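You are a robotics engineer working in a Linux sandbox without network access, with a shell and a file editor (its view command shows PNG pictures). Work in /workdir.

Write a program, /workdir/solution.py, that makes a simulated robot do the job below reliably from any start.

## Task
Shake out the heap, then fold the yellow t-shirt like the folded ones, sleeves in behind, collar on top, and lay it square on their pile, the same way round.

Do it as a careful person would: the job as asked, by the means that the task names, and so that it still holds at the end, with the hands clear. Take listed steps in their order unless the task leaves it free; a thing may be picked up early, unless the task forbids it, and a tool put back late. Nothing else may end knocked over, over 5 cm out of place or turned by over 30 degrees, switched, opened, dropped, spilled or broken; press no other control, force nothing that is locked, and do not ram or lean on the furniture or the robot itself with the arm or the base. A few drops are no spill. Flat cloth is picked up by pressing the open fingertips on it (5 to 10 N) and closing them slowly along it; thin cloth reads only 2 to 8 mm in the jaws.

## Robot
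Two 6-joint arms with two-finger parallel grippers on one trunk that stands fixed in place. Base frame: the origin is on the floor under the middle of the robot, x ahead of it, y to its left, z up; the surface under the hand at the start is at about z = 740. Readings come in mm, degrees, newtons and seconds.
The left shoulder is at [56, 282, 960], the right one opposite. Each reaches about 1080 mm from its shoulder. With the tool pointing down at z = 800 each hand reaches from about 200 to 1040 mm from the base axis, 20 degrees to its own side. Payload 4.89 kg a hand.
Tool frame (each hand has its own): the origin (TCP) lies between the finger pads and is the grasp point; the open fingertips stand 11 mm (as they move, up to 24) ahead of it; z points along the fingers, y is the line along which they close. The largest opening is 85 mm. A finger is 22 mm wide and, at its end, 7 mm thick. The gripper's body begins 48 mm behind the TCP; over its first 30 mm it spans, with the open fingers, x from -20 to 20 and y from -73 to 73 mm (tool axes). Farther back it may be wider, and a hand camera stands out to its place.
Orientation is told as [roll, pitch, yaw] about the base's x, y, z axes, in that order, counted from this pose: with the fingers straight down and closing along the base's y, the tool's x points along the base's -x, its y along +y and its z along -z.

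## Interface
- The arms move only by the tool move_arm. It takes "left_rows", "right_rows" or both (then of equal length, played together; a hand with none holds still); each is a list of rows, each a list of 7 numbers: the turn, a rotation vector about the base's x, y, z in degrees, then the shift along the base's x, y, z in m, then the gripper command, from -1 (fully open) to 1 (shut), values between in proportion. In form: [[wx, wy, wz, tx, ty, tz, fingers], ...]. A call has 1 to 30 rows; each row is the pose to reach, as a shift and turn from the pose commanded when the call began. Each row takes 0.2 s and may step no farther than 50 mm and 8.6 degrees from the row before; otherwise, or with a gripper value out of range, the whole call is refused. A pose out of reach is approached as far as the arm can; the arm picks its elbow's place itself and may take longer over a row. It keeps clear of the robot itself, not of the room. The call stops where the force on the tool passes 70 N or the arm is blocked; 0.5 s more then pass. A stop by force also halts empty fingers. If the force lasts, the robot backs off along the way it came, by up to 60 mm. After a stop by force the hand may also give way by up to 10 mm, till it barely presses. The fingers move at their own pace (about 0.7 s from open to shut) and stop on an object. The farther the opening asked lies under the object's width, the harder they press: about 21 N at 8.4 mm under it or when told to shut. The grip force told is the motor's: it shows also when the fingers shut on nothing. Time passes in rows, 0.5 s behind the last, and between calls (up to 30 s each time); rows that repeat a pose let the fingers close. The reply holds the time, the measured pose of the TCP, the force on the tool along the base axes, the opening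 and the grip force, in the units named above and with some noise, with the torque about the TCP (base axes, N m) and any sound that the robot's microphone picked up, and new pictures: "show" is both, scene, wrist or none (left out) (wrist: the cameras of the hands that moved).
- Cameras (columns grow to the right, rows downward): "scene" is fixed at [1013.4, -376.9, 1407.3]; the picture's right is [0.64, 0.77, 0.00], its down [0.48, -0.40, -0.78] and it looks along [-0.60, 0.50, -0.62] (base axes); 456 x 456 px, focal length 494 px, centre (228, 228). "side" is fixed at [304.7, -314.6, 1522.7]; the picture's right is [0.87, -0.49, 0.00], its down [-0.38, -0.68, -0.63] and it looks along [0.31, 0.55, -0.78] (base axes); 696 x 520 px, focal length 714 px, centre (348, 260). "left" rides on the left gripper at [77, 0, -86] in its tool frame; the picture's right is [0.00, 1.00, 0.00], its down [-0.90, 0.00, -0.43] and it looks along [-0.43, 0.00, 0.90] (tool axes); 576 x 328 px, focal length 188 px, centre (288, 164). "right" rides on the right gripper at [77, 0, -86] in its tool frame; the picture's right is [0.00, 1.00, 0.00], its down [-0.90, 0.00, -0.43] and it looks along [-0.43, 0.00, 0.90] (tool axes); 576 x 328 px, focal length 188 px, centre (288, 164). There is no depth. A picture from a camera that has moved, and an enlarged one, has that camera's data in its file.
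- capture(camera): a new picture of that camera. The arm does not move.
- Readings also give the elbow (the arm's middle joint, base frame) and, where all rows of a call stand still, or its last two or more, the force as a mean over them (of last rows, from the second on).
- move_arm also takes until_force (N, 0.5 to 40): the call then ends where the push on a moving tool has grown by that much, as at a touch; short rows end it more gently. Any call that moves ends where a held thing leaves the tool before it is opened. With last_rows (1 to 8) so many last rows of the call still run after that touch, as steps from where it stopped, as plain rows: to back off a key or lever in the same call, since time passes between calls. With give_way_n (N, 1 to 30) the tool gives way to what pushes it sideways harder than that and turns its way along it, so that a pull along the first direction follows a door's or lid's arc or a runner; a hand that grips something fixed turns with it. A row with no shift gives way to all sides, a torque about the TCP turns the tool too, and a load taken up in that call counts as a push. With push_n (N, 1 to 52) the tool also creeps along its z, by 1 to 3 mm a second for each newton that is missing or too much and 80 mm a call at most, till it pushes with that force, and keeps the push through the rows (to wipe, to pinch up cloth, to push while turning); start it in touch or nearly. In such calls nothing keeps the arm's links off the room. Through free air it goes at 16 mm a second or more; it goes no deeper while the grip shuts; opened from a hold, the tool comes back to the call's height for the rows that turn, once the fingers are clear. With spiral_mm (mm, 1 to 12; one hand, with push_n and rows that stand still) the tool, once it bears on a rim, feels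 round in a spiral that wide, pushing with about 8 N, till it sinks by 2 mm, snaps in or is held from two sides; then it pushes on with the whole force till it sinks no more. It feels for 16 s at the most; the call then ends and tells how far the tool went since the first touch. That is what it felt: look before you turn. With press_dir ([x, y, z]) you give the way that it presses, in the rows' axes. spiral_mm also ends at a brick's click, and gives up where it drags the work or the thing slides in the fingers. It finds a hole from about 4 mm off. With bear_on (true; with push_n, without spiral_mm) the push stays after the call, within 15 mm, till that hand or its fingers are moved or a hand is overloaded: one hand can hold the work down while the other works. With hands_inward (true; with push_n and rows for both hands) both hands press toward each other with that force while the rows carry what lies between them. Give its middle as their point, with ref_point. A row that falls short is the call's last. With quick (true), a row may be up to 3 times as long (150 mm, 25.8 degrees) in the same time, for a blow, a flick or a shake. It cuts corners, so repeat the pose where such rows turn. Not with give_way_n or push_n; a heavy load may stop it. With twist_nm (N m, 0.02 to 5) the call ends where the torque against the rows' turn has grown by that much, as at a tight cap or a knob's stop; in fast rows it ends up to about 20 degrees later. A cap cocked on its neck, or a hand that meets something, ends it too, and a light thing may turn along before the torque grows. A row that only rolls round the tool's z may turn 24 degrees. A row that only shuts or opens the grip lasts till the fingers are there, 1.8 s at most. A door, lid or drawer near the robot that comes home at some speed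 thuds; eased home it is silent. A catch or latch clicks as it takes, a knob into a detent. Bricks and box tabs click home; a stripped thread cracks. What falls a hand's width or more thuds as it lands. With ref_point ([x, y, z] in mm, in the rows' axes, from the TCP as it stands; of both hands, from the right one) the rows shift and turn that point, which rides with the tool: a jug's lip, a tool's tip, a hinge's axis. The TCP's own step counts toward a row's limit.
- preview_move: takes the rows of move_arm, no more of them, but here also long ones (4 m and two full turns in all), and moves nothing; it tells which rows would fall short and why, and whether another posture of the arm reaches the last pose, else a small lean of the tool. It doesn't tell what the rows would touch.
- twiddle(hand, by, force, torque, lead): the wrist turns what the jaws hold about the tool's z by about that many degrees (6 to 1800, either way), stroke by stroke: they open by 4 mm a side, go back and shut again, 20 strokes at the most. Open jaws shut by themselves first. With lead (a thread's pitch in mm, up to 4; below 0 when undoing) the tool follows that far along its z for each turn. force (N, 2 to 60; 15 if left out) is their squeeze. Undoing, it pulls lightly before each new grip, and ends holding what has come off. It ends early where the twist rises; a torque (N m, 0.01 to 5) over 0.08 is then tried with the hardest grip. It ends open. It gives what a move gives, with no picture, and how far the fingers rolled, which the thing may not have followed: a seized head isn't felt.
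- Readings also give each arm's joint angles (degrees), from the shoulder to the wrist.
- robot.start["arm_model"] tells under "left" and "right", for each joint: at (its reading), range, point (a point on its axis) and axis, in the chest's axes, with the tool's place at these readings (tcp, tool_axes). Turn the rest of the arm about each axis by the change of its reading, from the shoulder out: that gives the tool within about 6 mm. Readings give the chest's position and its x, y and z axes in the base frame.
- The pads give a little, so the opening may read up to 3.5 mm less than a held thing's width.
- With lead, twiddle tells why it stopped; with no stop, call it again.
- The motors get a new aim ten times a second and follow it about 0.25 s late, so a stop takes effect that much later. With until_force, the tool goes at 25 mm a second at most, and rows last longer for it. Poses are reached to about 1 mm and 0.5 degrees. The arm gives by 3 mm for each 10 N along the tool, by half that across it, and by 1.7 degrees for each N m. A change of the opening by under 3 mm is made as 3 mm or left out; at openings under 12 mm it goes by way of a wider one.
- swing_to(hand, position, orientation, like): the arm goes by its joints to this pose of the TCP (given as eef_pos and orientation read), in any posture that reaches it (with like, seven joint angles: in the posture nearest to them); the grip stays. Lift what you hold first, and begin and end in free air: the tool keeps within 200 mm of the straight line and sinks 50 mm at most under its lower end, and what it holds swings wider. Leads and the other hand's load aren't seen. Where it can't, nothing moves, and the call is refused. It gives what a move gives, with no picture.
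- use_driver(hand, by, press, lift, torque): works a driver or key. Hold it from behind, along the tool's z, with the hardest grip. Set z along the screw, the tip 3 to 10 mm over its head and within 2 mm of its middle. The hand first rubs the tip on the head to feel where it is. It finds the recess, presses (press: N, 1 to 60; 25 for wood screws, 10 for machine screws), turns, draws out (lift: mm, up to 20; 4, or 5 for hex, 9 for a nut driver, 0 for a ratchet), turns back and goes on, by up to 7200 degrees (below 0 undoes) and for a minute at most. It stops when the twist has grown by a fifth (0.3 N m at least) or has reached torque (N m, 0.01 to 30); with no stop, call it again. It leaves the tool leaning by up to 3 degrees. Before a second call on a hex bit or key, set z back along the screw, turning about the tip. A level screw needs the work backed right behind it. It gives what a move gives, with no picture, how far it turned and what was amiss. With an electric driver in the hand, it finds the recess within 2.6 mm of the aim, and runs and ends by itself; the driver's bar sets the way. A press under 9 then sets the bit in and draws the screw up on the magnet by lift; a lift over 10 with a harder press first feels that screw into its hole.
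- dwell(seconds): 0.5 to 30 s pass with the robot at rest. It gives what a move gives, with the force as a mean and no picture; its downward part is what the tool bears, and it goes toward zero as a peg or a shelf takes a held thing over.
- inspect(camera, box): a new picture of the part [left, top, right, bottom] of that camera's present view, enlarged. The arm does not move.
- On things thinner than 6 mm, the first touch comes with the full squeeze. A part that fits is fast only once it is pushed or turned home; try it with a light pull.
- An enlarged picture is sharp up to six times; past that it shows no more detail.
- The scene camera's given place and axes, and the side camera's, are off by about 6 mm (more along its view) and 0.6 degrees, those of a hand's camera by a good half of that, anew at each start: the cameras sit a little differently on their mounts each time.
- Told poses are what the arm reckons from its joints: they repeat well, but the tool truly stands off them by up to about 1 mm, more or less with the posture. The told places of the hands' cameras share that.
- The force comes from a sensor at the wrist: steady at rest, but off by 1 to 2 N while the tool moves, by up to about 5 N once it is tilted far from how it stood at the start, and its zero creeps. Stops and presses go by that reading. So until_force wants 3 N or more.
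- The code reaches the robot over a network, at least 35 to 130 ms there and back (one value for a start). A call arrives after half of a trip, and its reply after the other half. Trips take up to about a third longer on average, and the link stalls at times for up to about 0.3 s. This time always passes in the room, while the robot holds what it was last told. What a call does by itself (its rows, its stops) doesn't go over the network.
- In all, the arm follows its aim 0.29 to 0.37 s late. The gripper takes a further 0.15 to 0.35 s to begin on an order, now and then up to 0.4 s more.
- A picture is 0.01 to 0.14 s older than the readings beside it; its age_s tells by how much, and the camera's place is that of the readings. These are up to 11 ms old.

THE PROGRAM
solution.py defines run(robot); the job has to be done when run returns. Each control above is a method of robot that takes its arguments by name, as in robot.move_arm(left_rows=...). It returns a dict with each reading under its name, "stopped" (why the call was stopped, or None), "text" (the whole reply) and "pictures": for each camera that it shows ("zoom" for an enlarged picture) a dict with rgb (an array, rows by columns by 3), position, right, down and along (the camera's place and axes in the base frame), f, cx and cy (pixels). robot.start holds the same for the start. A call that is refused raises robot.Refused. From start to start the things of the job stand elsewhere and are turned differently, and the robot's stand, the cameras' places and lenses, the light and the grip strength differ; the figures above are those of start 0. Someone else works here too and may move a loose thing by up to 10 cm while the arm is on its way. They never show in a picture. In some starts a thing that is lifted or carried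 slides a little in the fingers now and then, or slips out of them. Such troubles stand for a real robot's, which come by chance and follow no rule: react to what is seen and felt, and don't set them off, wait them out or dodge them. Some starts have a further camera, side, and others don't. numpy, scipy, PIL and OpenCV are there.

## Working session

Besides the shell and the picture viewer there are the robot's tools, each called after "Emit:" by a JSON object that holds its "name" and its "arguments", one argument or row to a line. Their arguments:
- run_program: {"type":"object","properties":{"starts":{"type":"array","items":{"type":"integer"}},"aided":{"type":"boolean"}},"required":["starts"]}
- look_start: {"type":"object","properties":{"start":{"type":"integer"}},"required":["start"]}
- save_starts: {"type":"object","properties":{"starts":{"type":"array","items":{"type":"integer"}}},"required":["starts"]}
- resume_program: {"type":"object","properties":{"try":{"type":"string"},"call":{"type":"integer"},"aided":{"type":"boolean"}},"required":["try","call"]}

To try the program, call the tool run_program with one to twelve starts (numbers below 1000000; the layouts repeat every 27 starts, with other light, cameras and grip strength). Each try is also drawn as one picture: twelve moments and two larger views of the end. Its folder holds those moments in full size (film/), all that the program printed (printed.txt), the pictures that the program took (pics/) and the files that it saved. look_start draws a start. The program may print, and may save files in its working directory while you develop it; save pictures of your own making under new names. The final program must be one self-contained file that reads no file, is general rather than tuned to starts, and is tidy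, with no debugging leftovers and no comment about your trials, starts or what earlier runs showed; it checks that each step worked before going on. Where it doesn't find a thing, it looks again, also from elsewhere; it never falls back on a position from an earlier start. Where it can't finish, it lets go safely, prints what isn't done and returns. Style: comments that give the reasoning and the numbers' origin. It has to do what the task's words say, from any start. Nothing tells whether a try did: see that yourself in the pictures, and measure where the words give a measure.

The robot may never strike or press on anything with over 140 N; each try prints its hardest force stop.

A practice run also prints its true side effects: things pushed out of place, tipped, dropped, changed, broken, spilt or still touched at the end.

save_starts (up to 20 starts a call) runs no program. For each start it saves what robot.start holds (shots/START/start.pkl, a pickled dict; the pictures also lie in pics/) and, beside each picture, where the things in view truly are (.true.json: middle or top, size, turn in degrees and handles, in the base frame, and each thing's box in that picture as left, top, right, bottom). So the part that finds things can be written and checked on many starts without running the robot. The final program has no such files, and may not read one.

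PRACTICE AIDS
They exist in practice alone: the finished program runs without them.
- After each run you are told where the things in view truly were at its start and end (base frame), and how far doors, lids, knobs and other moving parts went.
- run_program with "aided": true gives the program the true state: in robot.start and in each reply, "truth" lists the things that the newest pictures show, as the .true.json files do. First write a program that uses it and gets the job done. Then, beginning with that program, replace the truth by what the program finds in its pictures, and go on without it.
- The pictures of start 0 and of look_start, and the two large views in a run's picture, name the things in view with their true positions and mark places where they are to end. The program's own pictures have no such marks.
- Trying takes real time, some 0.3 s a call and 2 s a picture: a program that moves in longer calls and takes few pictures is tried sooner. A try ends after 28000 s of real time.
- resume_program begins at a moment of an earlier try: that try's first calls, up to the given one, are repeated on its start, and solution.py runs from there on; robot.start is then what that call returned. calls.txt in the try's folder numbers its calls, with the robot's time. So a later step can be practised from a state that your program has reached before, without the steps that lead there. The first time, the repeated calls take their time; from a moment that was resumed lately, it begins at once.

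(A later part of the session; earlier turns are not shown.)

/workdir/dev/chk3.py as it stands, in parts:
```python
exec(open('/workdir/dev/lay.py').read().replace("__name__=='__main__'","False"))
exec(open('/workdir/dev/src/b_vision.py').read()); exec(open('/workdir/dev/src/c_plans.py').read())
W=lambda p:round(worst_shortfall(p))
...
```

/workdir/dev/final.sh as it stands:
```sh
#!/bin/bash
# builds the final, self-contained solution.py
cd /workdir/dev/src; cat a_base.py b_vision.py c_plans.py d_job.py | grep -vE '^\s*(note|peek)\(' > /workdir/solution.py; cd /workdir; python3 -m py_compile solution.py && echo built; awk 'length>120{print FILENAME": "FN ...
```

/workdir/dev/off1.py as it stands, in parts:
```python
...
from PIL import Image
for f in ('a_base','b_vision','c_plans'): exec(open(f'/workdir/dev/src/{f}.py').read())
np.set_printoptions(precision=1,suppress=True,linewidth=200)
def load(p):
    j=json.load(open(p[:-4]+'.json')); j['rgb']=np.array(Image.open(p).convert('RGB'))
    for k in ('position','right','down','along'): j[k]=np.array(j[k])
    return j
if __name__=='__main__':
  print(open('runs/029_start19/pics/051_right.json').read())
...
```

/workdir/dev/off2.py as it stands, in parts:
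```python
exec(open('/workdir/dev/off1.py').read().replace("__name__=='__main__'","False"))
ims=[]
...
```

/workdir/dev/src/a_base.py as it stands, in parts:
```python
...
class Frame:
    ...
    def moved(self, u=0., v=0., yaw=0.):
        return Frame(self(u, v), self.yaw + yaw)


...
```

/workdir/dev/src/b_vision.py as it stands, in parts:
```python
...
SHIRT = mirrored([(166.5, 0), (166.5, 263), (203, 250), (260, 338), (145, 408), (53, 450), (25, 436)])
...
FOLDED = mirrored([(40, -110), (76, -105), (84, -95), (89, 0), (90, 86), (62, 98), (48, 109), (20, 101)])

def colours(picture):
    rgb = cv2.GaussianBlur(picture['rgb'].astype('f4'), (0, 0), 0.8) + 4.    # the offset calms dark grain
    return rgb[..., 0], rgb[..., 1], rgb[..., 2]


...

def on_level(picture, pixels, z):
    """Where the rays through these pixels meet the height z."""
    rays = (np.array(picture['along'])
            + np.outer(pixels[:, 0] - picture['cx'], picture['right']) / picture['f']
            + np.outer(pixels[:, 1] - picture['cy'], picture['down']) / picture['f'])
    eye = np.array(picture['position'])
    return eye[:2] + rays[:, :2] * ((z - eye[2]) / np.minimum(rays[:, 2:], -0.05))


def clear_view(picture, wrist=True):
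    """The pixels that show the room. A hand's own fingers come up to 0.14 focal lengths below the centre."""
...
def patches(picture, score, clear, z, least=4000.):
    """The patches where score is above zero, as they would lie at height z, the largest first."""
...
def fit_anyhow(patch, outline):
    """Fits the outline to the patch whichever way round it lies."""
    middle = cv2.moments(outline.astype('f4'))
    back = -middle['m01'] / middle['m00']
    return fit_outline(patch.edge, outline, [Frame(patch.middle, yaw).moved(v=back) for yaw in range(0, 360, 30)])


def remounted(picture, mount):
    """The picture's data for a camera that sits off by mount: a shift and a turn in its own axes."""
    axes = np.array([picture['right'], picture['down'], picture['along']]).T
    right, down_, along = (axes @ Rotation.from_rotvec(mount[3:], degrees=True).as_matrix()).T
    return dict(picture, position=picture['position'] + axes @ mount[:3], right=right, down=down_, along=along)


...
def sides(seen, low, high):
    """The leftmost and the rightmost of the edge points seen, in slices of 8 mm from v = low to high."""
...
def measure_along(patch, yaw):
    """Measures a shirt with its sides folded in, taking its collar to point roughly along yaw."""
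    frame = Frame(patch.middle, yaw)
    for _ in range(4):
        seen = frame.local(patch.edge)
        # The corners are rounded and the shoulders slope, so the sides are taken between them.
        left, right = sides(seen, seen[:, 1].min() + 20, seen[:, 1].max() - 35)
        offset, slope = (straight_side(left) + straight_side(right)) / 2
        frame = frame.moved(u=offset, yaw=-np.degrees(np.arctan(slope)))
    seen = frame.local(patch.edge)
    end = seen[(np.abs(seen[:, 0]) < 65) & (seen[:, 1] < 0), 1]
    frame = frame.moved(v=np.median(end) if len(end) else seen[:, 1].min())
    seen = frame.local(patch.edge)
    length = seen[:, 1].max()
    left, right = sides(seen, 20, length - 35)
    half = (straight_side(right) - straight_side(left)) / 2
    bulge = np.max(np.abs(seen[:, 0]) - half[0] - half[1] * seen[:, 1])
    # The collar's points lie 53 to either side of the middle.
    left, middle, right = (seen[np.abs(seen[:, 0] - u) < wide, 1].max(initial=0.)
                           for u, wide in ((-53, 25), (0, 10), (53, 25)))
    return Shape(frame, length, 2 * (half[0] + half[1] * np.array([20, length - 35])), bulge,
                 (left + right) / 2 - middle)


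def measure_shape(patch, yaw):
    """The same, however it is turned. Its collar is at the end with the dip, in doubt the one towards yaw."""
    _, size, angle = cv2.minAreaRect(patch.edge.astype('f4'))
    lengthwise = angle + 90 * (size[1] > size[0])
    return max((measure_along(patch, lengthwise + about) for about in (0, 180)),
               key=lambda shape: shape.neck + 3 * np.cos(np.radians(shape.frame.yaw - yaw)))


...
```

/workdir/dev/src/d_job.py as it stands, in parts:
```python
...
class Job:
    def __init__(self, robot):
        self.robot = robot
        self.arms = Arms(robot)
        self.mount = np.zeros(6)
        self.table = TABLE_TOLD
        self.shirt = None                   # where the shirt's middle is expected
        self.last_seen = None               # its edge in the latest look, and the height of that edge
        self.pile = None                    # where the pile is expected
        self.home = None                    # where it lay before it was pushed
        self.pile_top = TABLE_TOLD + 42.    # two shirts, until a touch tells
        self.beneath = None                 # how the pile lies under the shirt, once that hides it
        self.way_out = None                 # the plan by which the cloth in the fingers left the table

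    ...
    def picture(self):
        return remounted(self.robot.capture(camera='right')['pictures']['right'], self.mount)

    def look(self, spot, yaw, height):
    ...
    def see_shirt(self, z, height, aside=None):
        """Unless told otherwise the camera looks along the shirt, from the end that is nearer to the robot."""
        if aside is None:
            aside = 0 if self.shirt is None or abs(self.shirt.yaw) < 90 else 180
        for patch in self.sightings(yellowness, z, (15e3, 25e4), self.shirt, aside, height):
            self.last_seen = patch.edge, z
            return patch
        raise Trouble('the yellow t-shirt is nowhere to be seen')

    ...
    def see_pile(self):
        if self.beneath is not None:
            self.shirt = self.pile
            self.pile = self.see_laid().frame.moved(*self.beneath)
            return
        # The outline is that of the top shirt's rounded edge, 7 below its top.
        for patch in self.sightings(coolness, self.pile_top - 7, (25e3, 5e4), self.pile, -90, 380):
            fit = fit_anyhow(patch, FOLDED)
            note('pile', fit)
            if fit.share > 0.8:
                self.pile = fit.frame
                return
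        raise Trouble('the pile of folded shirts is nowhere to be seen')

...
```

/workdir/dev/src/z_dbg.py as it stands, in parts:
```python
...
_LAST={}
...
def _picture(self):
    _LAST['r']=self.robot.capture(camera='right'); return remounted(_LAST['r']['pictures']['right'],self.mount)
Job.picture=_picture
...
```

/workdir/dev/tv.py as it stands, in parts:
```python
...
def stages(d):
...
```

View /workdir/dev/o.png

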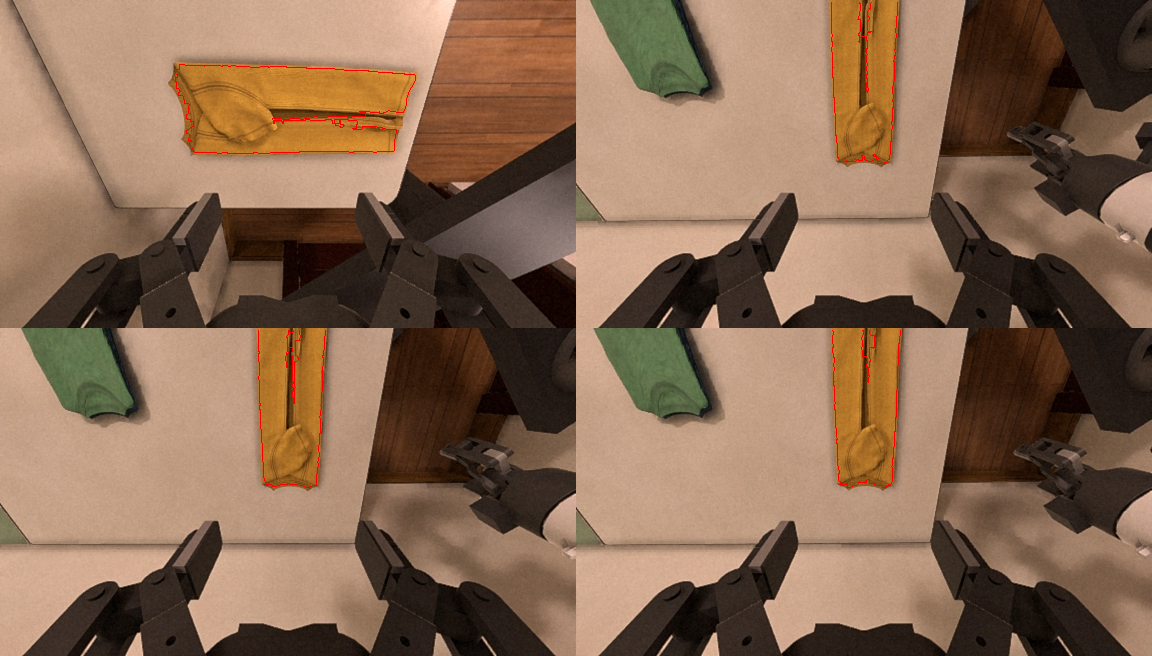

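```bash
cd /workdir; cat > dev/wb.py <<'E'
import sys; sys.path.insert(0,'/workdir/dev')
from off1 import *
import pickle
from multiprocessing import Pool
def white(pic):
    rgb=pic['rgb'][::4,::4].reshape(-1,3).astype('f4'); low=rgb.min(1)
    return np.median(rgb[low>=np.percentile(low,80)],0)
def one(d):
    out=[]
    for f in sorted(glob.glob(d+'/pics/*_right.png'))[1:]:
        pic=load(f); out.append((f,pic['position'][2],white(pic)))
    return out
if __name__=='__main__':
    by={}
    for d in sorted(glob.glob('runs/*_start*')):
        s=int(d.split('start')[1]); n=len(glob.glob(d+'/pics/*_right.png'))
        if n>=10 and n>=by.get(s,(0,0))[1]: by[s]=(d,n)
    ds=[v[0] for v in by.values()]; print(len(ds))
    R=Pool(8).map(one,ds); pickle.dump(dict(zip(ds,R)),open('dev/wb.pkl','wb'))
    M=[]
    for d,r in zip(ds,R):
        w=np.array([x[2] for x in r]); c=np.log(w[:,[0,2]]/w[:,1:2]); m=np.median(c,0)
        M.append((*m,*np.abs(c-m).max(0),np.median(w[:,1]),w.max(),int(d.split('start')[1])))
    M=np.array(M); np.set_printoptions(precision=3)
    print(np.percentile(M[:,:6],[0,1,10,50,90,99,100],axis=0))
    print(M[np.argsort(M[:,0])][[0,1,2,3,-6,-5,-4,-3,-2,-1]])
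    print(M[np.argsort(M[:,1])][[0,1,2,3,-4,-3,-2,-1]])
E
nproc; time python3 dev/wb.py
```

```text
2
145
[[ -0.05   -0.181   0.004   0.005 131.    157.   ]
 [ -0.036  -0.179   0.005   0.005 144.44  162.88 ]
 [ -0.006  -0.146   0.006   0.008 151.    173.   ]
 [  0.029  -0.11    0.009   0.012 166.5   191.   ]
 [  0.063  -0.077   0.051   0.049 188.    219.   ]
 [  0.091  -0.054   0.084   0.16  204.68  239.12 ]
 [  0.201  -0.038   0.106   0.23  218.5   249.   ]]
[[  -0.05    -0.077    0.036    0.011  162.5    180.      99.   ]
 [  -0.036   -0.072    0.018    0.028  188.     208.     147.   ]
 [  -0.035   -0.062    0.009    0.006  148.5    164.    2744.   ]
 [  -0.028   -0.063    0.008    0.01   149.     172.      13.   ]
 [   0.086   -0.111    0.009    0.016  181.     219.     159.   ]
 [   0.086   -0.156    0.08     0.073  131.     157.       8.   ]
 [   0.087   -0.167    0.01     0.01   184.     222.    2738.   ]
 [   0.09    -0.151    0.007    0.008  172.5    201.     111.   ]
 [   0.091   -0.179    0.015    0.012  188.     220.      34.   ]
 [   0.201   -0.168    0.008    0.009  161.5    206.    2747.   ]]
[[   0.059   -0.181    0.01     0.011  155.     179.     219.   ]
 [   0.091   -0.179    0.015    0.012  188.     220.      34.   ]
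 [   0.059   -0.178    0.008    0.009  151.     173.       2.   ]
 [   0.069   -0.17     0.01     0.008  170.     203.    2749.   ]
 [   0.025   -0.06     0.008    0.01   157.     181.    2737.   ]
 [  -0.006   -0.055    0.007    0.011  173.5    195.5     51.   ]
 [  -0.012   -0.054    0.007    0.006  170.     189.     164.   ]
 [  -0.006   -0.038    0.007    0.011  172.     191.       0.   ]]
real	0m24.583s
user	0m43.294s
sys	0m3.825s
```

```bash
cd /workdir; cat > dev/wb2.py <<'E'
import sys; sys.path.insert(0,'/workdir/dev')
from off1 import *
import pickle
import matplotlib; matplotlib.use('Agg'); import matplotlib.pyplot as plt
D=pickle.load(open('dev/wb.pkl','rb'))
want=[2747,34,8,99,2744,0,219,2738]
fig,ax=plt.subplots(2,4,figsize=(18,9))
for a,s in zip(ax.flat,want):
    d=[k for k in D if k.endswith('start%d'%s)][0]; r=D[d]
    w=np.median([x[2]/x[2][1] for x in r],0); X=[]
    for f,z,_ in r:
        pic=load(f); rgb=cv2.GaussianBlur(pic['rgb'].astype('f4'),(0,0),0.8)[:190]/w+4
        X.append(rgb.reshape(-1,3))
    X=np.concatenate(X); R,G,B=X.T
    a.hist2d((R-G)/R,(G-B)/G,bins=150,range=[[-.6,.6],[-.3,.9]],norm=matplotlib.colors.LogNorm()); a.set_title(f'{s} {w.round(2)}'); a.grid(alpha=.4)
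plt.tight_layout(); plt.savefig('dev/o.png',dpi=85)
E
python3 dev/wb2.py
```

```text
Traceback (most recent call last):
  File "/workdir/dev/wb2.py", line 4, in <module>
    import matplotlib; matplotlib.use('Agg'); import matplotlib.pyplot as plt
    ^^^^^^^^^^^^^^^^^
ModuleNotFoundError: No module named 'matplotlib'
```

Emit:
{"name": "save_starts", "arguments": {
  "starts": [3000,3001,3002,3003,3004,3005,3006,3007,3008,3009,3010,3011,3012,3013,3014,3015,3016,3017,3018,3019]
}}

```text
shots/3000: start.pkl, pics/000_scene.true.json, pics/000_right.true.json, pics/000_left.true.json, pics/000_side.true.json
shots/3001: start.pkl, pics/000_scene.true.json, pics/000_right.true.json, pics/000_left.true.json, pics/000_side.true.json
shots/3002: start.pkl, pics/000_scene.true.json, pics/000_right.true.json, pics/000_left.true.json, pics/000_side.true.json
shots/3003: start.pkl, pics/000_scene.true.json, pics/000_right.true.json, pics/000_left.true.json, pics/000_side.true.json
shots/3004: start.pkl, pics/000_scene.true.json, pics/000_right.true.json, pics/000_left.true.json, pics/000_side.true.json
shots/3005: start.pkl, pics/000_scene.true.json, pics/000_right.true.json, pics/000_left.true.json, pics/000_side.true.json
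shots/3006: start.pkl, pics/000_scene.true.json, pics/000_right.true.json, pics/000_left.true.json, pics/000_side.true.json
shots/3007: start.pkl, pics/000_scene.true.json, pics/000_right.true.json, pics/000_left.true.json, pics/000_side.true.json
shots/3008: start.pkl, pics/000_scene.true.json, pics/000_right.true.json, pics/000_left.true.json, pics/000_side.true.json
shots/3009: start.pkl, pics/000_scene.true.json, pics/000_right.true.json, pics/000_left.true.json, pics/000_side.true.json
shots/3010: start.pkl, pics/000_scene.true.json, pics/000_right.true.json, pics/000_left.true.json, pics/000_side.true.json
shots/3011: start.pkl, pics/000_scene.true.json, pics/000_right.true.json, pics/000_left.true.json, pics/000_side.true.json
shots/3012: start.pkl, pics/000_scene.true.json, pics/000_right.true.json, pics/000_left.true.json, pics/000_side.true.json
shots/3013: start.pkl, pics/000_scene.true.json, pics/000_right.true.json, pics/000_left.true.json, pics/000_side.true.json
shots/3014: start.pkl, pics/000_scene.true.json, pics/000_right.true.json, pics/000_left.true.json, pics/000_side.true.json
shots/3015: start.pkl, pics/000_scene.true.json, pics/000_right.true.json, pics/000_left.true.json, pics/000_side.true.json
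shots/3016: start.pkl, pics/000_scene.true.json, pics/000_right.true.json, pics/000_left.true.json, pics/000_side.true.json
shots/3017: start.pkl, pics/000_scene.true.json, pics/000_right.true.json, pics/000_left.true.json, pics/000_side.true.json
shots/3018: start.pkl, pics/000_scene.true.json, pics/000_right.true.json, pics/000_left.true.json, pics/000_side.true.json
shots/3019: start.pkl, pics/000_scene.true.json, pics/000_right.true.json, pics/000_left.true.json, pics/000_side.true.json
```

```bash
cd /workdir; cat > dev/wb2.py <<'E'
import sys; sys.path.insert(0,'/workdir/dev')
from off1 import *
import pickle
D=pickle.load(open('dev/wb.pkl','rb'))
want=[2747,34,8,99,2744,0,219,2738]; ims=[]
for s in want:
    d=[k for k in D if k.endswith('start%d'%s)][0]; r=D[d]
    w=np.median([x[2]/x[2][1] for x in r],0); X=[]
    for f,z,_ in r:
        pic=load(f); rgb=cv2.GaussianBlur(pic['rgb'].astype('f4'),(0,0),0.8)[:190]/w+4
        X.append(rgb.reshape(-1,3))
    X=np.concatenate(X); R,G,B=X.T
    H=np.histogram2d((G-B)/G,(R-G)/R,bins=120,range=[[-.3,.9],[-.6,.6]])[0][::-1]
    im=cv2.applyColorMap((np.log1p(H)/np.log1p(H.max())*255).astype('u1'),cv2.COLORMAP_INFERNO); im=cv2.resize(im,None,fx=3.5,fy=3.5,interpolation=0)
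    P=lambda x,y:(int((x+.6)*350),int((.9-y)*350))
    for t in np.arange(-.6,.91,.2):
        cv2.line(im,P(t,-.3),P(t,.9),(70,70,70)); cv2.line(im,P(-.6,t),P(.6,t),(70,70,70))
        cv2.putText(im,'%.1f'%t,P(t,-.29),0,.35,(255,255,255)); cv2.putText(im,'%.1f'%t,P(-.6,t),0,.35,(255,255,255))
    cv2.line(im,P(0,.26),P(.6,.86),(0,255,0))
    cv2.putText(im,f'{s} {w.round(2)}',(40,14),0,.5,(255,255,255)); ims.append(im)
cv2.imwrite('dev/o.png',np.vstack([np.hstack(ims[:4]),np.hstack(ims[4:])]))
E
python3 dev/wb2.py; python3 - <<'E'
import sys; sys.path.insert(0,'/workdir/dev')
from wb import *
np.set_printoptions(precision=2)
M=[]
for d in sorted(glob.glob('/workdir/shots/*'))+['/workdir/runs/067_start2747']:
    r=[]
    for c in ('right','left','scene'):
        w=white(load(d+f'/pics/000_{c}.png')); r+=[*np.log(w[[0,2]]/w[1]),w[1]]
    M.append(r)
M=np.array(M); print(len(M)); print(M[-1]); print(np.percentile(M[:-1],[0,10,50,90,100],axis=0))
E
```

```text
62
[  0.2   -0.17 176.     0.04  -0.11 168.    -0.03  -0.05 156.  ]
[[ -0.03  -0.18 134.    -0.02  -0.18 119.    -0.08  -0.34 110.  ]
 [ -0.01  -0.15 149.     0.    -0.16 142.     0.    -0.16 134.  ]
 [  0.03  -0.12 164.     0.03  -0.14 160.     0.04  -0.12 157.  ]
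 [  0.06  -0.09 187.     0.07  -0.09 175.     0.07  -0.08 180.  ]
 [  0.09  -0.04 214.     0.17  -0.06 196.     0.16  -0.04 198.  ]]
```

View /workdir/dev/o.png

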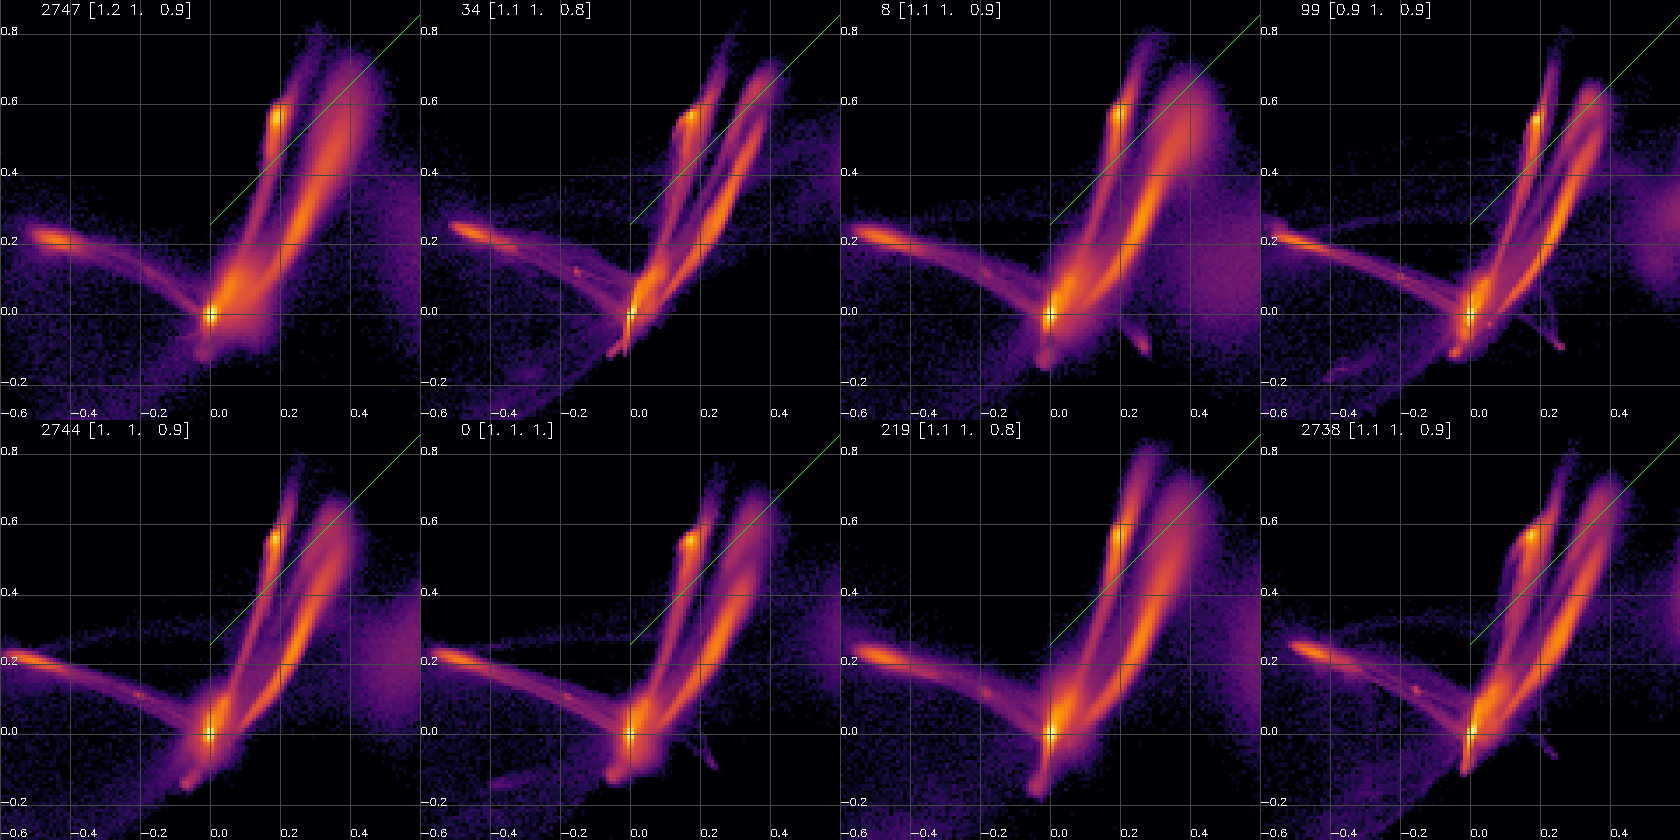

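```bash
cd /workdir; python3 - <<'E'
p='dev/src/b_vision.py'; s=open(p).read()
a=s.index('def colours(picture):'); b=s.index('def on_level(')
s=s[:a]+'''def tint(picture):
    """The colour, as parts of its green, of the palest fifth of the picture: that is the table's top."""
    rgb = picture['rgb'][::4, ::4].reshape(-1, 3) + 1.
    paleness = rgb.min(1)
    pale = np.median(rgb[paleness >= np.percentile(paleness, 80)], 0)
    return pale / pale[1]


def colours(picture):
    """Red, green and blue without the cast of light and camera. Their ratios keep in light and shade."""
    rgb = cv2.GaussianBlur(picture['rgb'].astype('f4'), (0, 0), 0.8) / picture['tint'].astype('f4')
    return np.moveaxis(rgb + 4., -1, 0)     # the offset calms dark grain


def yellowness(picture):
    """Above zero on the shirt."""
    r, g, b = colours(picture)
    yellow, red = (g - b) / g, (r - g) / r
    # The shirt has 0.57 and 0.18 of them, in deep shade 0.75 and 0.26; wood as yellow has 0.14 more of red.
    return np.minimum(yellow - 0.31, np.minimum(0.08 + 0.32 * yellow - red, red + 0.05) * 2)


def coolness(picture):
    """Above zero on the folded shirt that tops the pile: it has 0.33 less red than green, and no more blue."""
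    r, g, b = colours(picture)
    return np.minimum((g - r) / g - 0.18, (g - b) / g + 0.06)


'''+s[b:]
old='''    end = seen[(np.abs(seen[:, 0]) < 65) & (seen[:, 1] < 0), 1]
    frame = frame.moved(v=np.median(end) if len(end) else seen[:, 1].min())
'''
new='''    end = sides(seen[:, ::-1], -64, 65)[0][:, 0]       # the outermost points, since a crease may run in from there
    frame = frame.moved(v=np.median(end))
'''
assert old in s; s=s.replace(old,new); open(p,'w').write(s)
p='dev/src/d_job.py'; s=open(p).read()
old='''        return remounted(self.robot.capture(camera='right')['pictures']['right'], self.mount)
'''
new='''        picture = self.robot.capture(camera='right')['pictures']['right']
        self.tints.append(tint(picture))        # the cast stays the same, but a close view may show little table
        return dict(remounted(picture, self.mount), tint=np.median(self.tints, 0))
'''
assert old in s; s=s.replace(old,new)
s=s.replace('''        self.mount = np.zeros(6)
''','''        self.mount = np.zeros(6)
        self.tints = []
''')
open(p,'w').write(s)
p='dev/src/z_dbg.py'; s=open(p).read()
s=s.replace("""_LAST['r']=self.robot.capture(camera='right'); return remounted(_LAST['r']['pictures']['right'],self.mount)""","""_LAST['r']=self.robot.capture(camera='right'); p=_LAST['r']['pictures']['right']; self.tints.append(tint(p))
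    return dict(remounted(p,self.mount),tint=np.median(self.tints,0))""")
open(p,'w').write(s)
p='dev/off1.py'; s=open(p).read()
s=s.replace("    return j\n","""    d=p.rsplit('/',1)[0]
    if d not in _T:
        _T[d]=np.median([tint(dict(rgb=np.array(Image.open(q).convert('RGB')))) for q in (sorted(glob.glob(d+'/*_right.png'))[1:6] or [p])],0)
    j['tint']=_T[d]
    return j
_T={}
""",1)
open(p,'w').write(s)
E
cat > dev/wb3.py <<'E'
import sys; sys.path.insert(0,'/workdir/dev')
from off1 import *
import pickle
from multiprocessing import Pool
OLD={}
for f in ('a_base','b_vision'): exec(open(f'/workdir/dev/src_bak6/{f}.py').read(),OLD)
D=pickle.load(open('dev/wb.pkl','rb'))
def desc(pic,sc,z):
    ps=patches(pic,sc,clear_view(pic),z); ps=[p for p in ps if np.linalg.norm(p.middle)<1250]
    if not ps or len(ps[0].edge)<5: return [0,0,0,0,0,0]
    p=ps[0]; e=p.edge.astype('f4'); s=sorted(cv2.minAreaRect(e)[1])
    return [len(ps),p.area,p.whole,*s,cv2.arcLength(e,True)/cv2.arcLength(cv2.convexHull(e),True)]
def one(d):
    out=[]
    for f,z,_ in D[d]:
        if z<1050: continue
        pic=load(f)
        out.append((f,desc(pic,OLD['yellowness'](pic),746),desc(pic,yellowness(pic),746),desc(pic,OLD['coolness'](pic),775),desc(pic,coolness(pic),775)))
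    return out
if __name__=='__main__':
    R=sum(Pool(2).map(one,list(D)),[]); pickle.dump(R,open('dev/wb3.pkl','wb'))
    A=np.array([r[1:] for r in R],float); np.set_printoptions(precision=3)
    for k,name in ((0,'yellow'),(2,'green')):
        o,n=A[:,k],A[:,k+1]; m=(o[:,2]>0)&(n[:,2]>0)&(o[:,1]>2e4)
        print(name,len(A),m.sum(),'whole lost',((o[:,2]>0)&(n[:,2]==0)&(o[:,1]>2e4)).sum(),'gained',((o[:,2]==0)&(n[:,2]>0)&(n[:,1]>2e4)).sum(),'count',o[:,0].mean(),n[:,0].mean())
        print(np.percentile((n-o)[m][:,[3,4,5]],[0,1,10,50,90,99,100],axis=0).T)
        print('ragged',np.percentile(o[m,5],[50,90,99,100]),np.percentile(n[m,5],[50,90,99,100]))
E
time python3 dev/wb3.py
```

```text
yellow 3067 1931 whole lost 3 gained 0 count 1.1705249429409847 0.9080534724486469
[[-1.674 -0.591  0.417  1.85   3.659  5.958 14.18 ]
 [-5.743 -1.008  0.5    2.12   4.235  6.251 18.981]
 [-0.621 -0.012 -0.002 -0.     0.001  0.004  0.03 ]]
ragged [1.034 1.086 1.089 1.64 ] [1.03  1.086 1.089 1.127]
green 3067 1100 whole lost 5 gained 3 count 0.6759047929572872 0.6762308444734269
[[-3.88  -2.273 -0.947  0.097  1.225  2.462  3.931]
 [-3.179 -2.29  -1.102  0.089  1.371  3.481  5.279]
 [-0.006 -0.003 -0.001 -0.     0.001  0.003  0.005]]
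ragged [1.021 1.028 1.033 1.089] [1.021 1.028 1.033 1.09 ]
real	1m36.260s
user	2m58.736s
sys	0m4.428s
```

```bash
cd /workdir; sed -i 's/yellow - 0.31,/yellow - 0.37,/' dev/src/b_vision.py; python3 dev/wb3.py; python3 - <<'E'
import pickle,numpy as np
R=pickle.load(open('/workdir/dev/wb3.pkl','rb')); np.set_printoptions(precision=2,suppress=True,linewidth=200)
for r in R:
    for k in (1,3):
        o,n=np.array(r[k],float),np.array(r[k+1],float)
        if o[1]>2e4 and o[2] and (not n[2] or np.abs(n-o)[3:5].max()>7): print(r[0][5:],k,o,n)
E
```

```text
yellow 3067 1933 whole lost 1 gained 4 count 1.1705249429409847 0.9096837300293447
[[-3.808 -2.717 -1.6   -0.033  1.511  3.295 11.159]
 [-6.674 -3.442 -1.602 -0.     1.801  3.619 16.33 ]
 [-0.619 -0.013 -0.002 -0.     0.001  0.004  0.027]]
ragged [1.034 1.086 1.089 1.64 ] [1.031 1.086 1.088 1.123]
green 3067 1100 whole lost 5 gained 3 count 0.6759047929572872 0.6762308444734269
[[-3.88  -2.273 -0.947  0.097  1.225  2.462  3.931]
 [-3.179 -2.29  -1.102  0.089  1.371  3.481  5.279]
 [-0.006 -0.003 -0.001 -0.     0.001  0.003  0.005]]
ragged [1.021 1.028 1.033 1.089] [1.021 1.028 1.033 1.09 ]
037_start20/pics/012_right.png 3 [    1.   37537.97     1.     186.2    222.5      1.02] [    1.   37630.04     0.     186.91   222.7      1.03]
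040_start108/pics/002_right.png 3 [    1.   38249.35     1.     185.32   226.58     1.02] [    1.   38432.45     0.     185.92   226.6      1.02]
060_start2712/pics/034_right.png 1 [     1.   147361.17      1.      430.93    498.45      1.08] [     1.   148828.02      0.      432.35    499.44      1.08]
061_start105/pics/002_right.png 3 [    1.   37219.       1.     181.04   223.93     1.02] [    1.   37731.73     0.     182.66   226.07     1.02]
065_start2727/pics/012_right.png 3 [    1.   38740.19     1.     186.47   227.16     1.02] [    1.   39021.95     0.     187.28   228.42     1.02]
067_start2747/pics/007_right.png 1 [     1.   148675.04      1.      433.47    499.99      1.12] [     1.   156632.11      1.      443.1     511.02      1.09]
067_start2747/pics/012_right.png 1 [     1.   148668.88      1.      431.01    497.01      1.12] [     1.   156616.31      1.      442.08    511.13      1.09]
067_start2747/pics/020_right.png 1 [     1.   148787.93      1.      432.83    494.55      1.12] [     1.   156601.97      1.      442.37    510.88      1.09]
067_start2747/pics/034_right.png 1 [     1.   145656.        1.      431.63    497.26      1.13] [     1.   153549.11      1.      440.      510.64      1.08]
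067_start2747/pics/037_right.png 1 [     1.   146250.56      1.      431.78    498.26      1.12] [     1.   153772.28      1.      441.26    510.14      1.09]
067_start2747/pics/049_right.png 1 [     1.   103531.58      1.      327.8     429.25      1.12] [     1.   110637.17      1.      338.32    439.18      1.06]
067_start2747/pics/051_right.png 1 [     1.   103652.76      1.      327.58    429.29      1.12] [     1.   110608.44      1.      338.74    439.48      1.05]
067_start2747/pics/062_right.png 1 [    1.   63253.57     1.     166.09   432.82     1.64] [    1.   71610.4      1.     173.66   446.78     1.02]
067_start2749/pics/007_right.png 3 [    1.   36308.61     1.     181.33   216.04     1.03] [    1.   36931.25     0.     182.95   218.6      1.03]
```

```bash
cd /workdir; cat > dev/wb4.py <<'E'
import sys; sys.path.insert(0,'/workdir/dev')
from off1 import *
import pickle
R=pickle.load(open('dev/wb3.pkl','rb'))
# spread of the flat shirt's size in each run's first whole look
seen={}
for f,o,n,*_ in R:
    d=f.split('/')[1]
    if d not in seen and o[2] and n[2] and o[1]>14e4: seen[d]=[o[3],o[4],n[3],n[4]]
A=np.array(list(seen.values())); print(len(A),A.mean(0),A.std(0))
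# camera quality over all start pictures
by={}
for d in sorted(glob.glob('runs/*_start*'))+glob.glob('shots/*'):
    s=int(re.search(r'(\d+)$',d).group(1))
    if glob.glob(d+'/pics/000_scene.png') and s not in by: by[s]=d
M=[]
for s,d in by.items():
    for k,c in enumerate(('right','left')):
        rgb=np.array(Image.open(f'{d}/pics/000_{c}.png').convert('RGB')).astype('f4')
        low=rgb.min(2); m=low>=np.percentile(low,80); w=np.median(rgb[m],0); g=rgb[...,1]
        noise=1.48*np.median(np.abs(g-cv2.blur(g,(5,5)))[m])
        G=cv2.GaussianBlur(g,(0,0),.5); gr=np.hypot(cv2.Sobel(G,5,1,0),cv2.Sobel(G,5,0,1))/8
        M.append((*np.log(w[[0,2]]/w[1]),w[1],np.mean(rgb[m].max(1)>=254),noise,np.percentile(gr[200:],99.7)/w[1],s,k))
M=np.array(M); np.set_printoptions(precision=2); print(len(M)); print(np.percentile(M[:,:6],[0,.5,2,10,50,90,98,99.5,100],axis=0))
for j in range(6): o=np.argsort(M[:,j]); print(j,[(int(M[i,6]),int(M[i,7]),round(float(M[i,j]),2)) for i in [*o[:4],*o[-4:]]])
E
python3 dev/wb4.py
```

```text
145 [440.6 509.  440.8 509.2] [3.9 4.6 3.7 4.5]
402
[[ -0.1   -0.19 119.     0.     0.77   0.27]
 [ -0.04  -0.18 128.     0.     0.77   0.27]
 [ -0.03  -0.18 136.     0.     0.83   0.28]
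 [ -0.01  -0.15 146.     0.     0.95   0.31]
 [  0.03  -0.12 163.     0.     1.48   0.39]
 [  0.07  -0.08 185.     0.     2.43   0.47]
 [  0.09  -0.06 206.92   0.01   2.72   0.49]
 [  0.16  -0.04 213.     0.05   2.84   0.51]
 [  0.2   -0.02 222.     0.22   2.9    0.52]]
0 [(2707, 1, -0.1), (99, 0, -0.05), (2744, 0, -0.04), (164, 1, -0.03), (97, 1, 0.13), (147, 1, 0.16), (3018, 1, 0.17), (2747, 0, 0.2)]
1 [(160, 1, -0.19), (81, 1, -0.18), (2, 0, -0.18), (2738, 0, -0.18), (286, 1, -0.05), (157, 0, -0.04), (0, 0, -0.04), (164, 1, -0.02)]
2 [(3010, 1, 119.0), (3007, 1, 123.0), (14, 1, 128.0), (2726, 1, 129.0), (107, 0, 213.0), (70, 0, 213.0), (3019, 0, 214.0), (2736, 0, 222.0)]
3 [(99, 1, 0.0), (172, 1, 0.0), (170, 1, 0.0), (170, 0, 0.0), (81, 1, 0.05), (13, 1, 0.05), (147, 1, 0.06), (70, 0, 0.22)]
4 [(250001, 1, 0.77), (162, 0, 0.77), (14, 1, 0.77), (126, 0, 0.83), (3004, 0, 2.78), (9, 1, 2.84), (242, 0, 2.84), (103, 0, 2.9)]
5 [(124, 0, 0.27), (81, 0, 0.27), (138, 1, 0.27), (3007, 1, 0.28), (76, 0, 0.51), (2735, 1, 0.51), (2713, 0, 0.51), (2703, 0, 0.52)]
```

```bash
cd /workdir; cat > dev/wb5.py <<'E'
import sys; sys.path.insert(0,'/workdir/dev')
from tv import *
rng=np.random.default_rng(0)
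C={'none':([1,1,1],0,0),'r+':([1.35,1,1],0,0),'r-':([.74,1,1],0,0),'b+':([1,1,1.35],0,0),'b-':([1,1,.7],0,0),'g+':([.78,1,.78],0,0),'g-':([1,.78,1],0,0),'warm':([1.2,1,.75],0,0),
   'dark':([.45]*3,0,2),'bright':([1.4]*3,0,0),'brwarm':([1.5,1.3,1.2],0,0),'grain':([1]*3,0,6),'blur':([1]*3,1.4,0),'all':([.7,.6,.5],1.0,4)}
def spoil(pic,c):
    g,bl,no=c; x=pic['rgb'].astype('f4')*np.float32(g)
    if bl: x=cv2.GaussianBlur(x,(0,0),bl)
    x=np.clip(x+rng.normal(0,1,x.shape)*no,0,255).astype('u1'); return dict(pic,rgb=x)
out={k:[] for k in C}
for d in sys.argv[1:]:
    st=stages(d); fs=sorted(glob.glob(d+'/pics/*_right.png'))
    flat=load(fs[3]); pile=None
    for f in fs[8:]:
        p=load(f)
        if 1080<p['position'][2]<1230:
            q=patches(p,coolness(p),clear_view(p),775)
            if q and q[0].whole and q[0].area>3e4: pile=p
    base=None
    for k,c in C.items():
        T=np.median([tint(spoil(load(f),c)) for f in fs[1:4]],0); r=[]
        try:
            p=dict(spoil(flat,c),tint=T); f=fit_anyhow(patches(p,yellowness(p),clear_view(p),742)[0],SHIRT); r+=[*f.frame.origin[:2],f.error]
            for w in ('strip','b2','laid'):
                p=dict(spoil(st[w][0],c),tint=T); s=measure_shape(patches(p,yellowness(p),clear_view(p),st[w][1])[0],50); r+=[s.length,*s.widths]
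            p=dict(spoil(pile,c),tint=T); f=fit_anyhow(patches(p,coolness(p),clear_view(p),775)[0],FOLDED); r+=[*f.frame.origin[:2],f.frame.yaw,f.share*100]
        except Exception as e: r=[999]*16
        if base is None: base=np.array(r)
        out[k].append(np.array(r)-base)
for k,v in out.items():
    v=np.array(v); print(f'{k:7}',v[np.abs(v).argmax(0),np.arange(16)].round().astype(int))
E
python3 dev/wb5.py runs/065_start272[4-9] runs/066_start273[56]
```

```text
none    [0 0 0 0 0 0 0 0 0 0 0 0 0 0 0 0]
r+      [  32 -266   10 -159 -127 -150 -109 -105 -116  -29    0   -7   -6  -12    0  -16]
r-      [ 0  0  0  0  0  0 -1  0  0  0  0  0  0  0  0  0]
b+      [ 0  0  0  1  0 -1 -1  0 -1  0  0  0  0  0  0  0]
b-      [0 0 0 1 0 1 1 1 0 0 1 0 0 0 0 0]
g+      [0 0 0 0 0 1 1 0 0 0 1 1 0 0 0 0]
g-      [ 0  0  0 -1  0 -1 -1 -1  0 -1  0  0  0  0  0  0]
warm    [0 0 0 1 0 1 1 0 0 0 1 0 0 0 0 0]
dark    [-1  1  0 -1 -1 -1 -1 -1 -1 -1 -1 -1  0  0  0  0]
bright  [ 0  0  0 -5  2  2  2  2  1 -4  1  1  1  0  0  0]
brwarm  [ 538 1220  997  556  835  820  767  823  821  767  829  806  199 1267  973  923]
grain   [ 0  0  0 -2  1  1  1  1  1 -2  1 -1  0  0  0  0]
blur    [ 0  1  1 -3 -1 -1 -2 -2 -1 -2 -2 -2  0  0  0 -2]
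all     [ 0  1  0 -2 -1 -1 -1 -1 -1 -2 -1 -1  0  0  0 -1]
```

```bash
cd /workdir; python3 - <<'E'
p='dev/src/b_vision.py'; s=open(p).read()
old=s[s.index('def tint(picture):'):s.index('def colours(picture):')]
new='''def tint(picture):
    """The colour, as parts of its green, of the palest tenth of the picture: that is the table's top."""
    rgb = picture['rgb'][::4, ::4].reshape(-1, 3) + 1.
    paleness = np.where(rgb.max(1) < 252, rgb.min(1), 0.)       # a burnt-out pixel does not tell its colour
    pale = np.median(rgb[paleness >= np.percentile(paleness, 90)], 0)
    return pale / pale[1]


'''
open(p,'w').write(s.replace(old,new))
E
python3 dev/wb5.py runs/065_start272[4-9] runs/066_start273[56]; python3 dev/wb3.py
```

```text
none    [0 0 0 0 0 0 0 0 0 0 0 0 0 0 0 0]
r+      [  0   0   0  -2  -1  -1  -2  -2  -1  -3  -1  -1  -6 -12   0 -16]
r-      [ 0  0  0  0  0 -1  0  0  0  0  1 -1  0  0  0  0]
b+      [ 0  0  0  0  0  0 -1  0  0  0  0 -1  0  0  0  0]
b-      [0 0 0 1 1 1 1 0 0 1 0 0 0 0 0 0]
g+      [0 0 0 0 0 1 0 0 0 1 0 0 0 0 0 0]
g-      [ 0  0  0 -1  0 -1 -1  0  0 -1  0 -1  0  0  0  0]
warm    [ 0  0  0  0  1  1 -1  0  0  0  0 -1  0  0  0  0]
dark    [ 0  0  0 -1 -1  0 -1  0  0 -2 -1 -1  0  0  0 -1]
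bright  [ 0  0  0 -1 -1 -1 -1 -1 -1 -2 -1 -1  0  0  0  0]
brwarm  [  0   1   1  -3  -2  -2  -2  -2  -1 -10  -2  -1   0   0   0   0]
grain   [ 0  0  0  1  0  1  1  1  1 -3  1  1  0  0  0 -1]
blur    [ 0  1  1 -2 -1 -1 -1 -1 -1 -2 -2 -2  0  1  0 -2]
all     [ 0  0  0 -1 -1  1 -2 -1 -1 -2 -1 -1  0  0  0 -1]
yellow 3067 1933 whole lost 1 gained 4 count 1.1705249429409847 0.909357678513205
[[-3.674 -2.607 -1.42   0.     1.648  3.368 11.077]
 [-6.455 -3.206 -1.539  0.014  2.005  3.681 16.747]
 [-0.618 -0.012 -0.002 -0.001  0.001  0.003  0.024]]
ragged [1.034 1.086 1.089 1.64 ] [1.031 1.086 1.088 1.121]
green 3067 1100 whole lost 5 gained 3 count 0.6759047929572872 0.6762308444734269
[[-3.88  -2.278 -0.922  0.133  1.28   2.411  4.04 ]
 [-3.252 -2.384 -1.097  0.114  1.391  3.293  4.825]
 [-0.005 -0.003 -0.002 -0.     0.001  0.003  0.006]]
ragged [1.021 1.028 1.033 1.089] [1.021 1.028 1.033 1.09 ]
```

```bash
cd /workdir; dev/final.sh; cp solution.py dev/final_068.py; diff dev/final_065.py solution.py
```

```text
built
241a242,249
> def tint(picture):
>     """The colour, as parts of its green, of the palest tenth of the picture: that is the table's top."""
>     rgb = picture['rgb'][::4, ::4].reshape(-1, 3) + 1.
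>     paleness = np.where(rgb.max(1) < 252, rgb.min(1), 0.)       # a burnt-out pixel does not tell its colour
>     pale = np.median(rgb[paleness >= np.percentile(paleness, 90)], 0)
>     return pale / pale[1]
> 
> 
243,244c251,253
<     rgb = cv2.GaussianBlur(picture['rgb'].astype('f4'), (0, 0), 0.8) + 4.    # the offset calms dark grain
<     return rgb[..., 0], rgb[..., 1], rgb[..., 2]
---
>     """Red, green and blue without the cast of light and camera. Their ratios keep in light and shade."""
>     rgb = cv2.GaussianBlur(picture['rgb'].astype('f4'), (0, 0), 0.8) / picture['tint'].astype('f4')
>     return np.moveaxis(rgb + 4., -1, 0)     # the offset calms dark grain
248c257
<     """Above zero on the shirt. Ratios of colours keep in light and shade."""
---
>     """Above zero on the shirt."""
250,251c259,261
<     # The shirt scores about 0.43, the pale top and the wooden floor under 0.15; green has less red.
<     return np.minimum((g - b) / g - np.abs(r - g) / r - 0.26, (r - g) / r + 0.02)
---
>     yellow, red = (g - b) / g, (r - g) / r
>     # The shirt has 0.57 and 0.18 of them, in deep shade 0.75 and 0.26; wood as yellow has 0.14 more of red.
>     return np.minimum(yellow - 0.37, np.minimum(0.08 + 0.32 * yellow - red, red + 0.05) * 2)
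255c265
<     """Above zero on the folded shirt that tops the pile: red is its weakest colour, by about 0.3."""
---
>     """Above zero on the folded shirt that tops the pile: it has 0.33 less red than green, and no more blue."""
257c267
<     return np.minimum((g - r) / g - 0.16, (g - b) / g - 0.05)
---
>     return np.minimum((g - r) / g - 0.18, (g - b) / g + 0.06)
413,414c423,424
<     end = seen[(np.abs(seen[:, 0]) < 65) & (seen[:, 1] < 0), 1]
<     frame = frame.moved(v=np.median(end) if len(end) else seen[:, 1].min())
---
>     end = sides(seen[:, ::-1], -64, 65)[0][:, 0]       # the outermost points, since a crease may run in from there
>     frame = frame.moved(v=np.median(end))
631a642
>         self.tints = []
644c655,657
<         return remounted(self.robot.capture(camera='right')['pictures']['right'], self.mount)
---
>         picture = self.robot.capture(camera='right')['pictures']['right']
>         self.tints.append(tint(picture))        # the cast stays the same, but a close view may show little table
>         return dict(remounted(picture, self.mount), tint=np.median(self.tints, 0))
```

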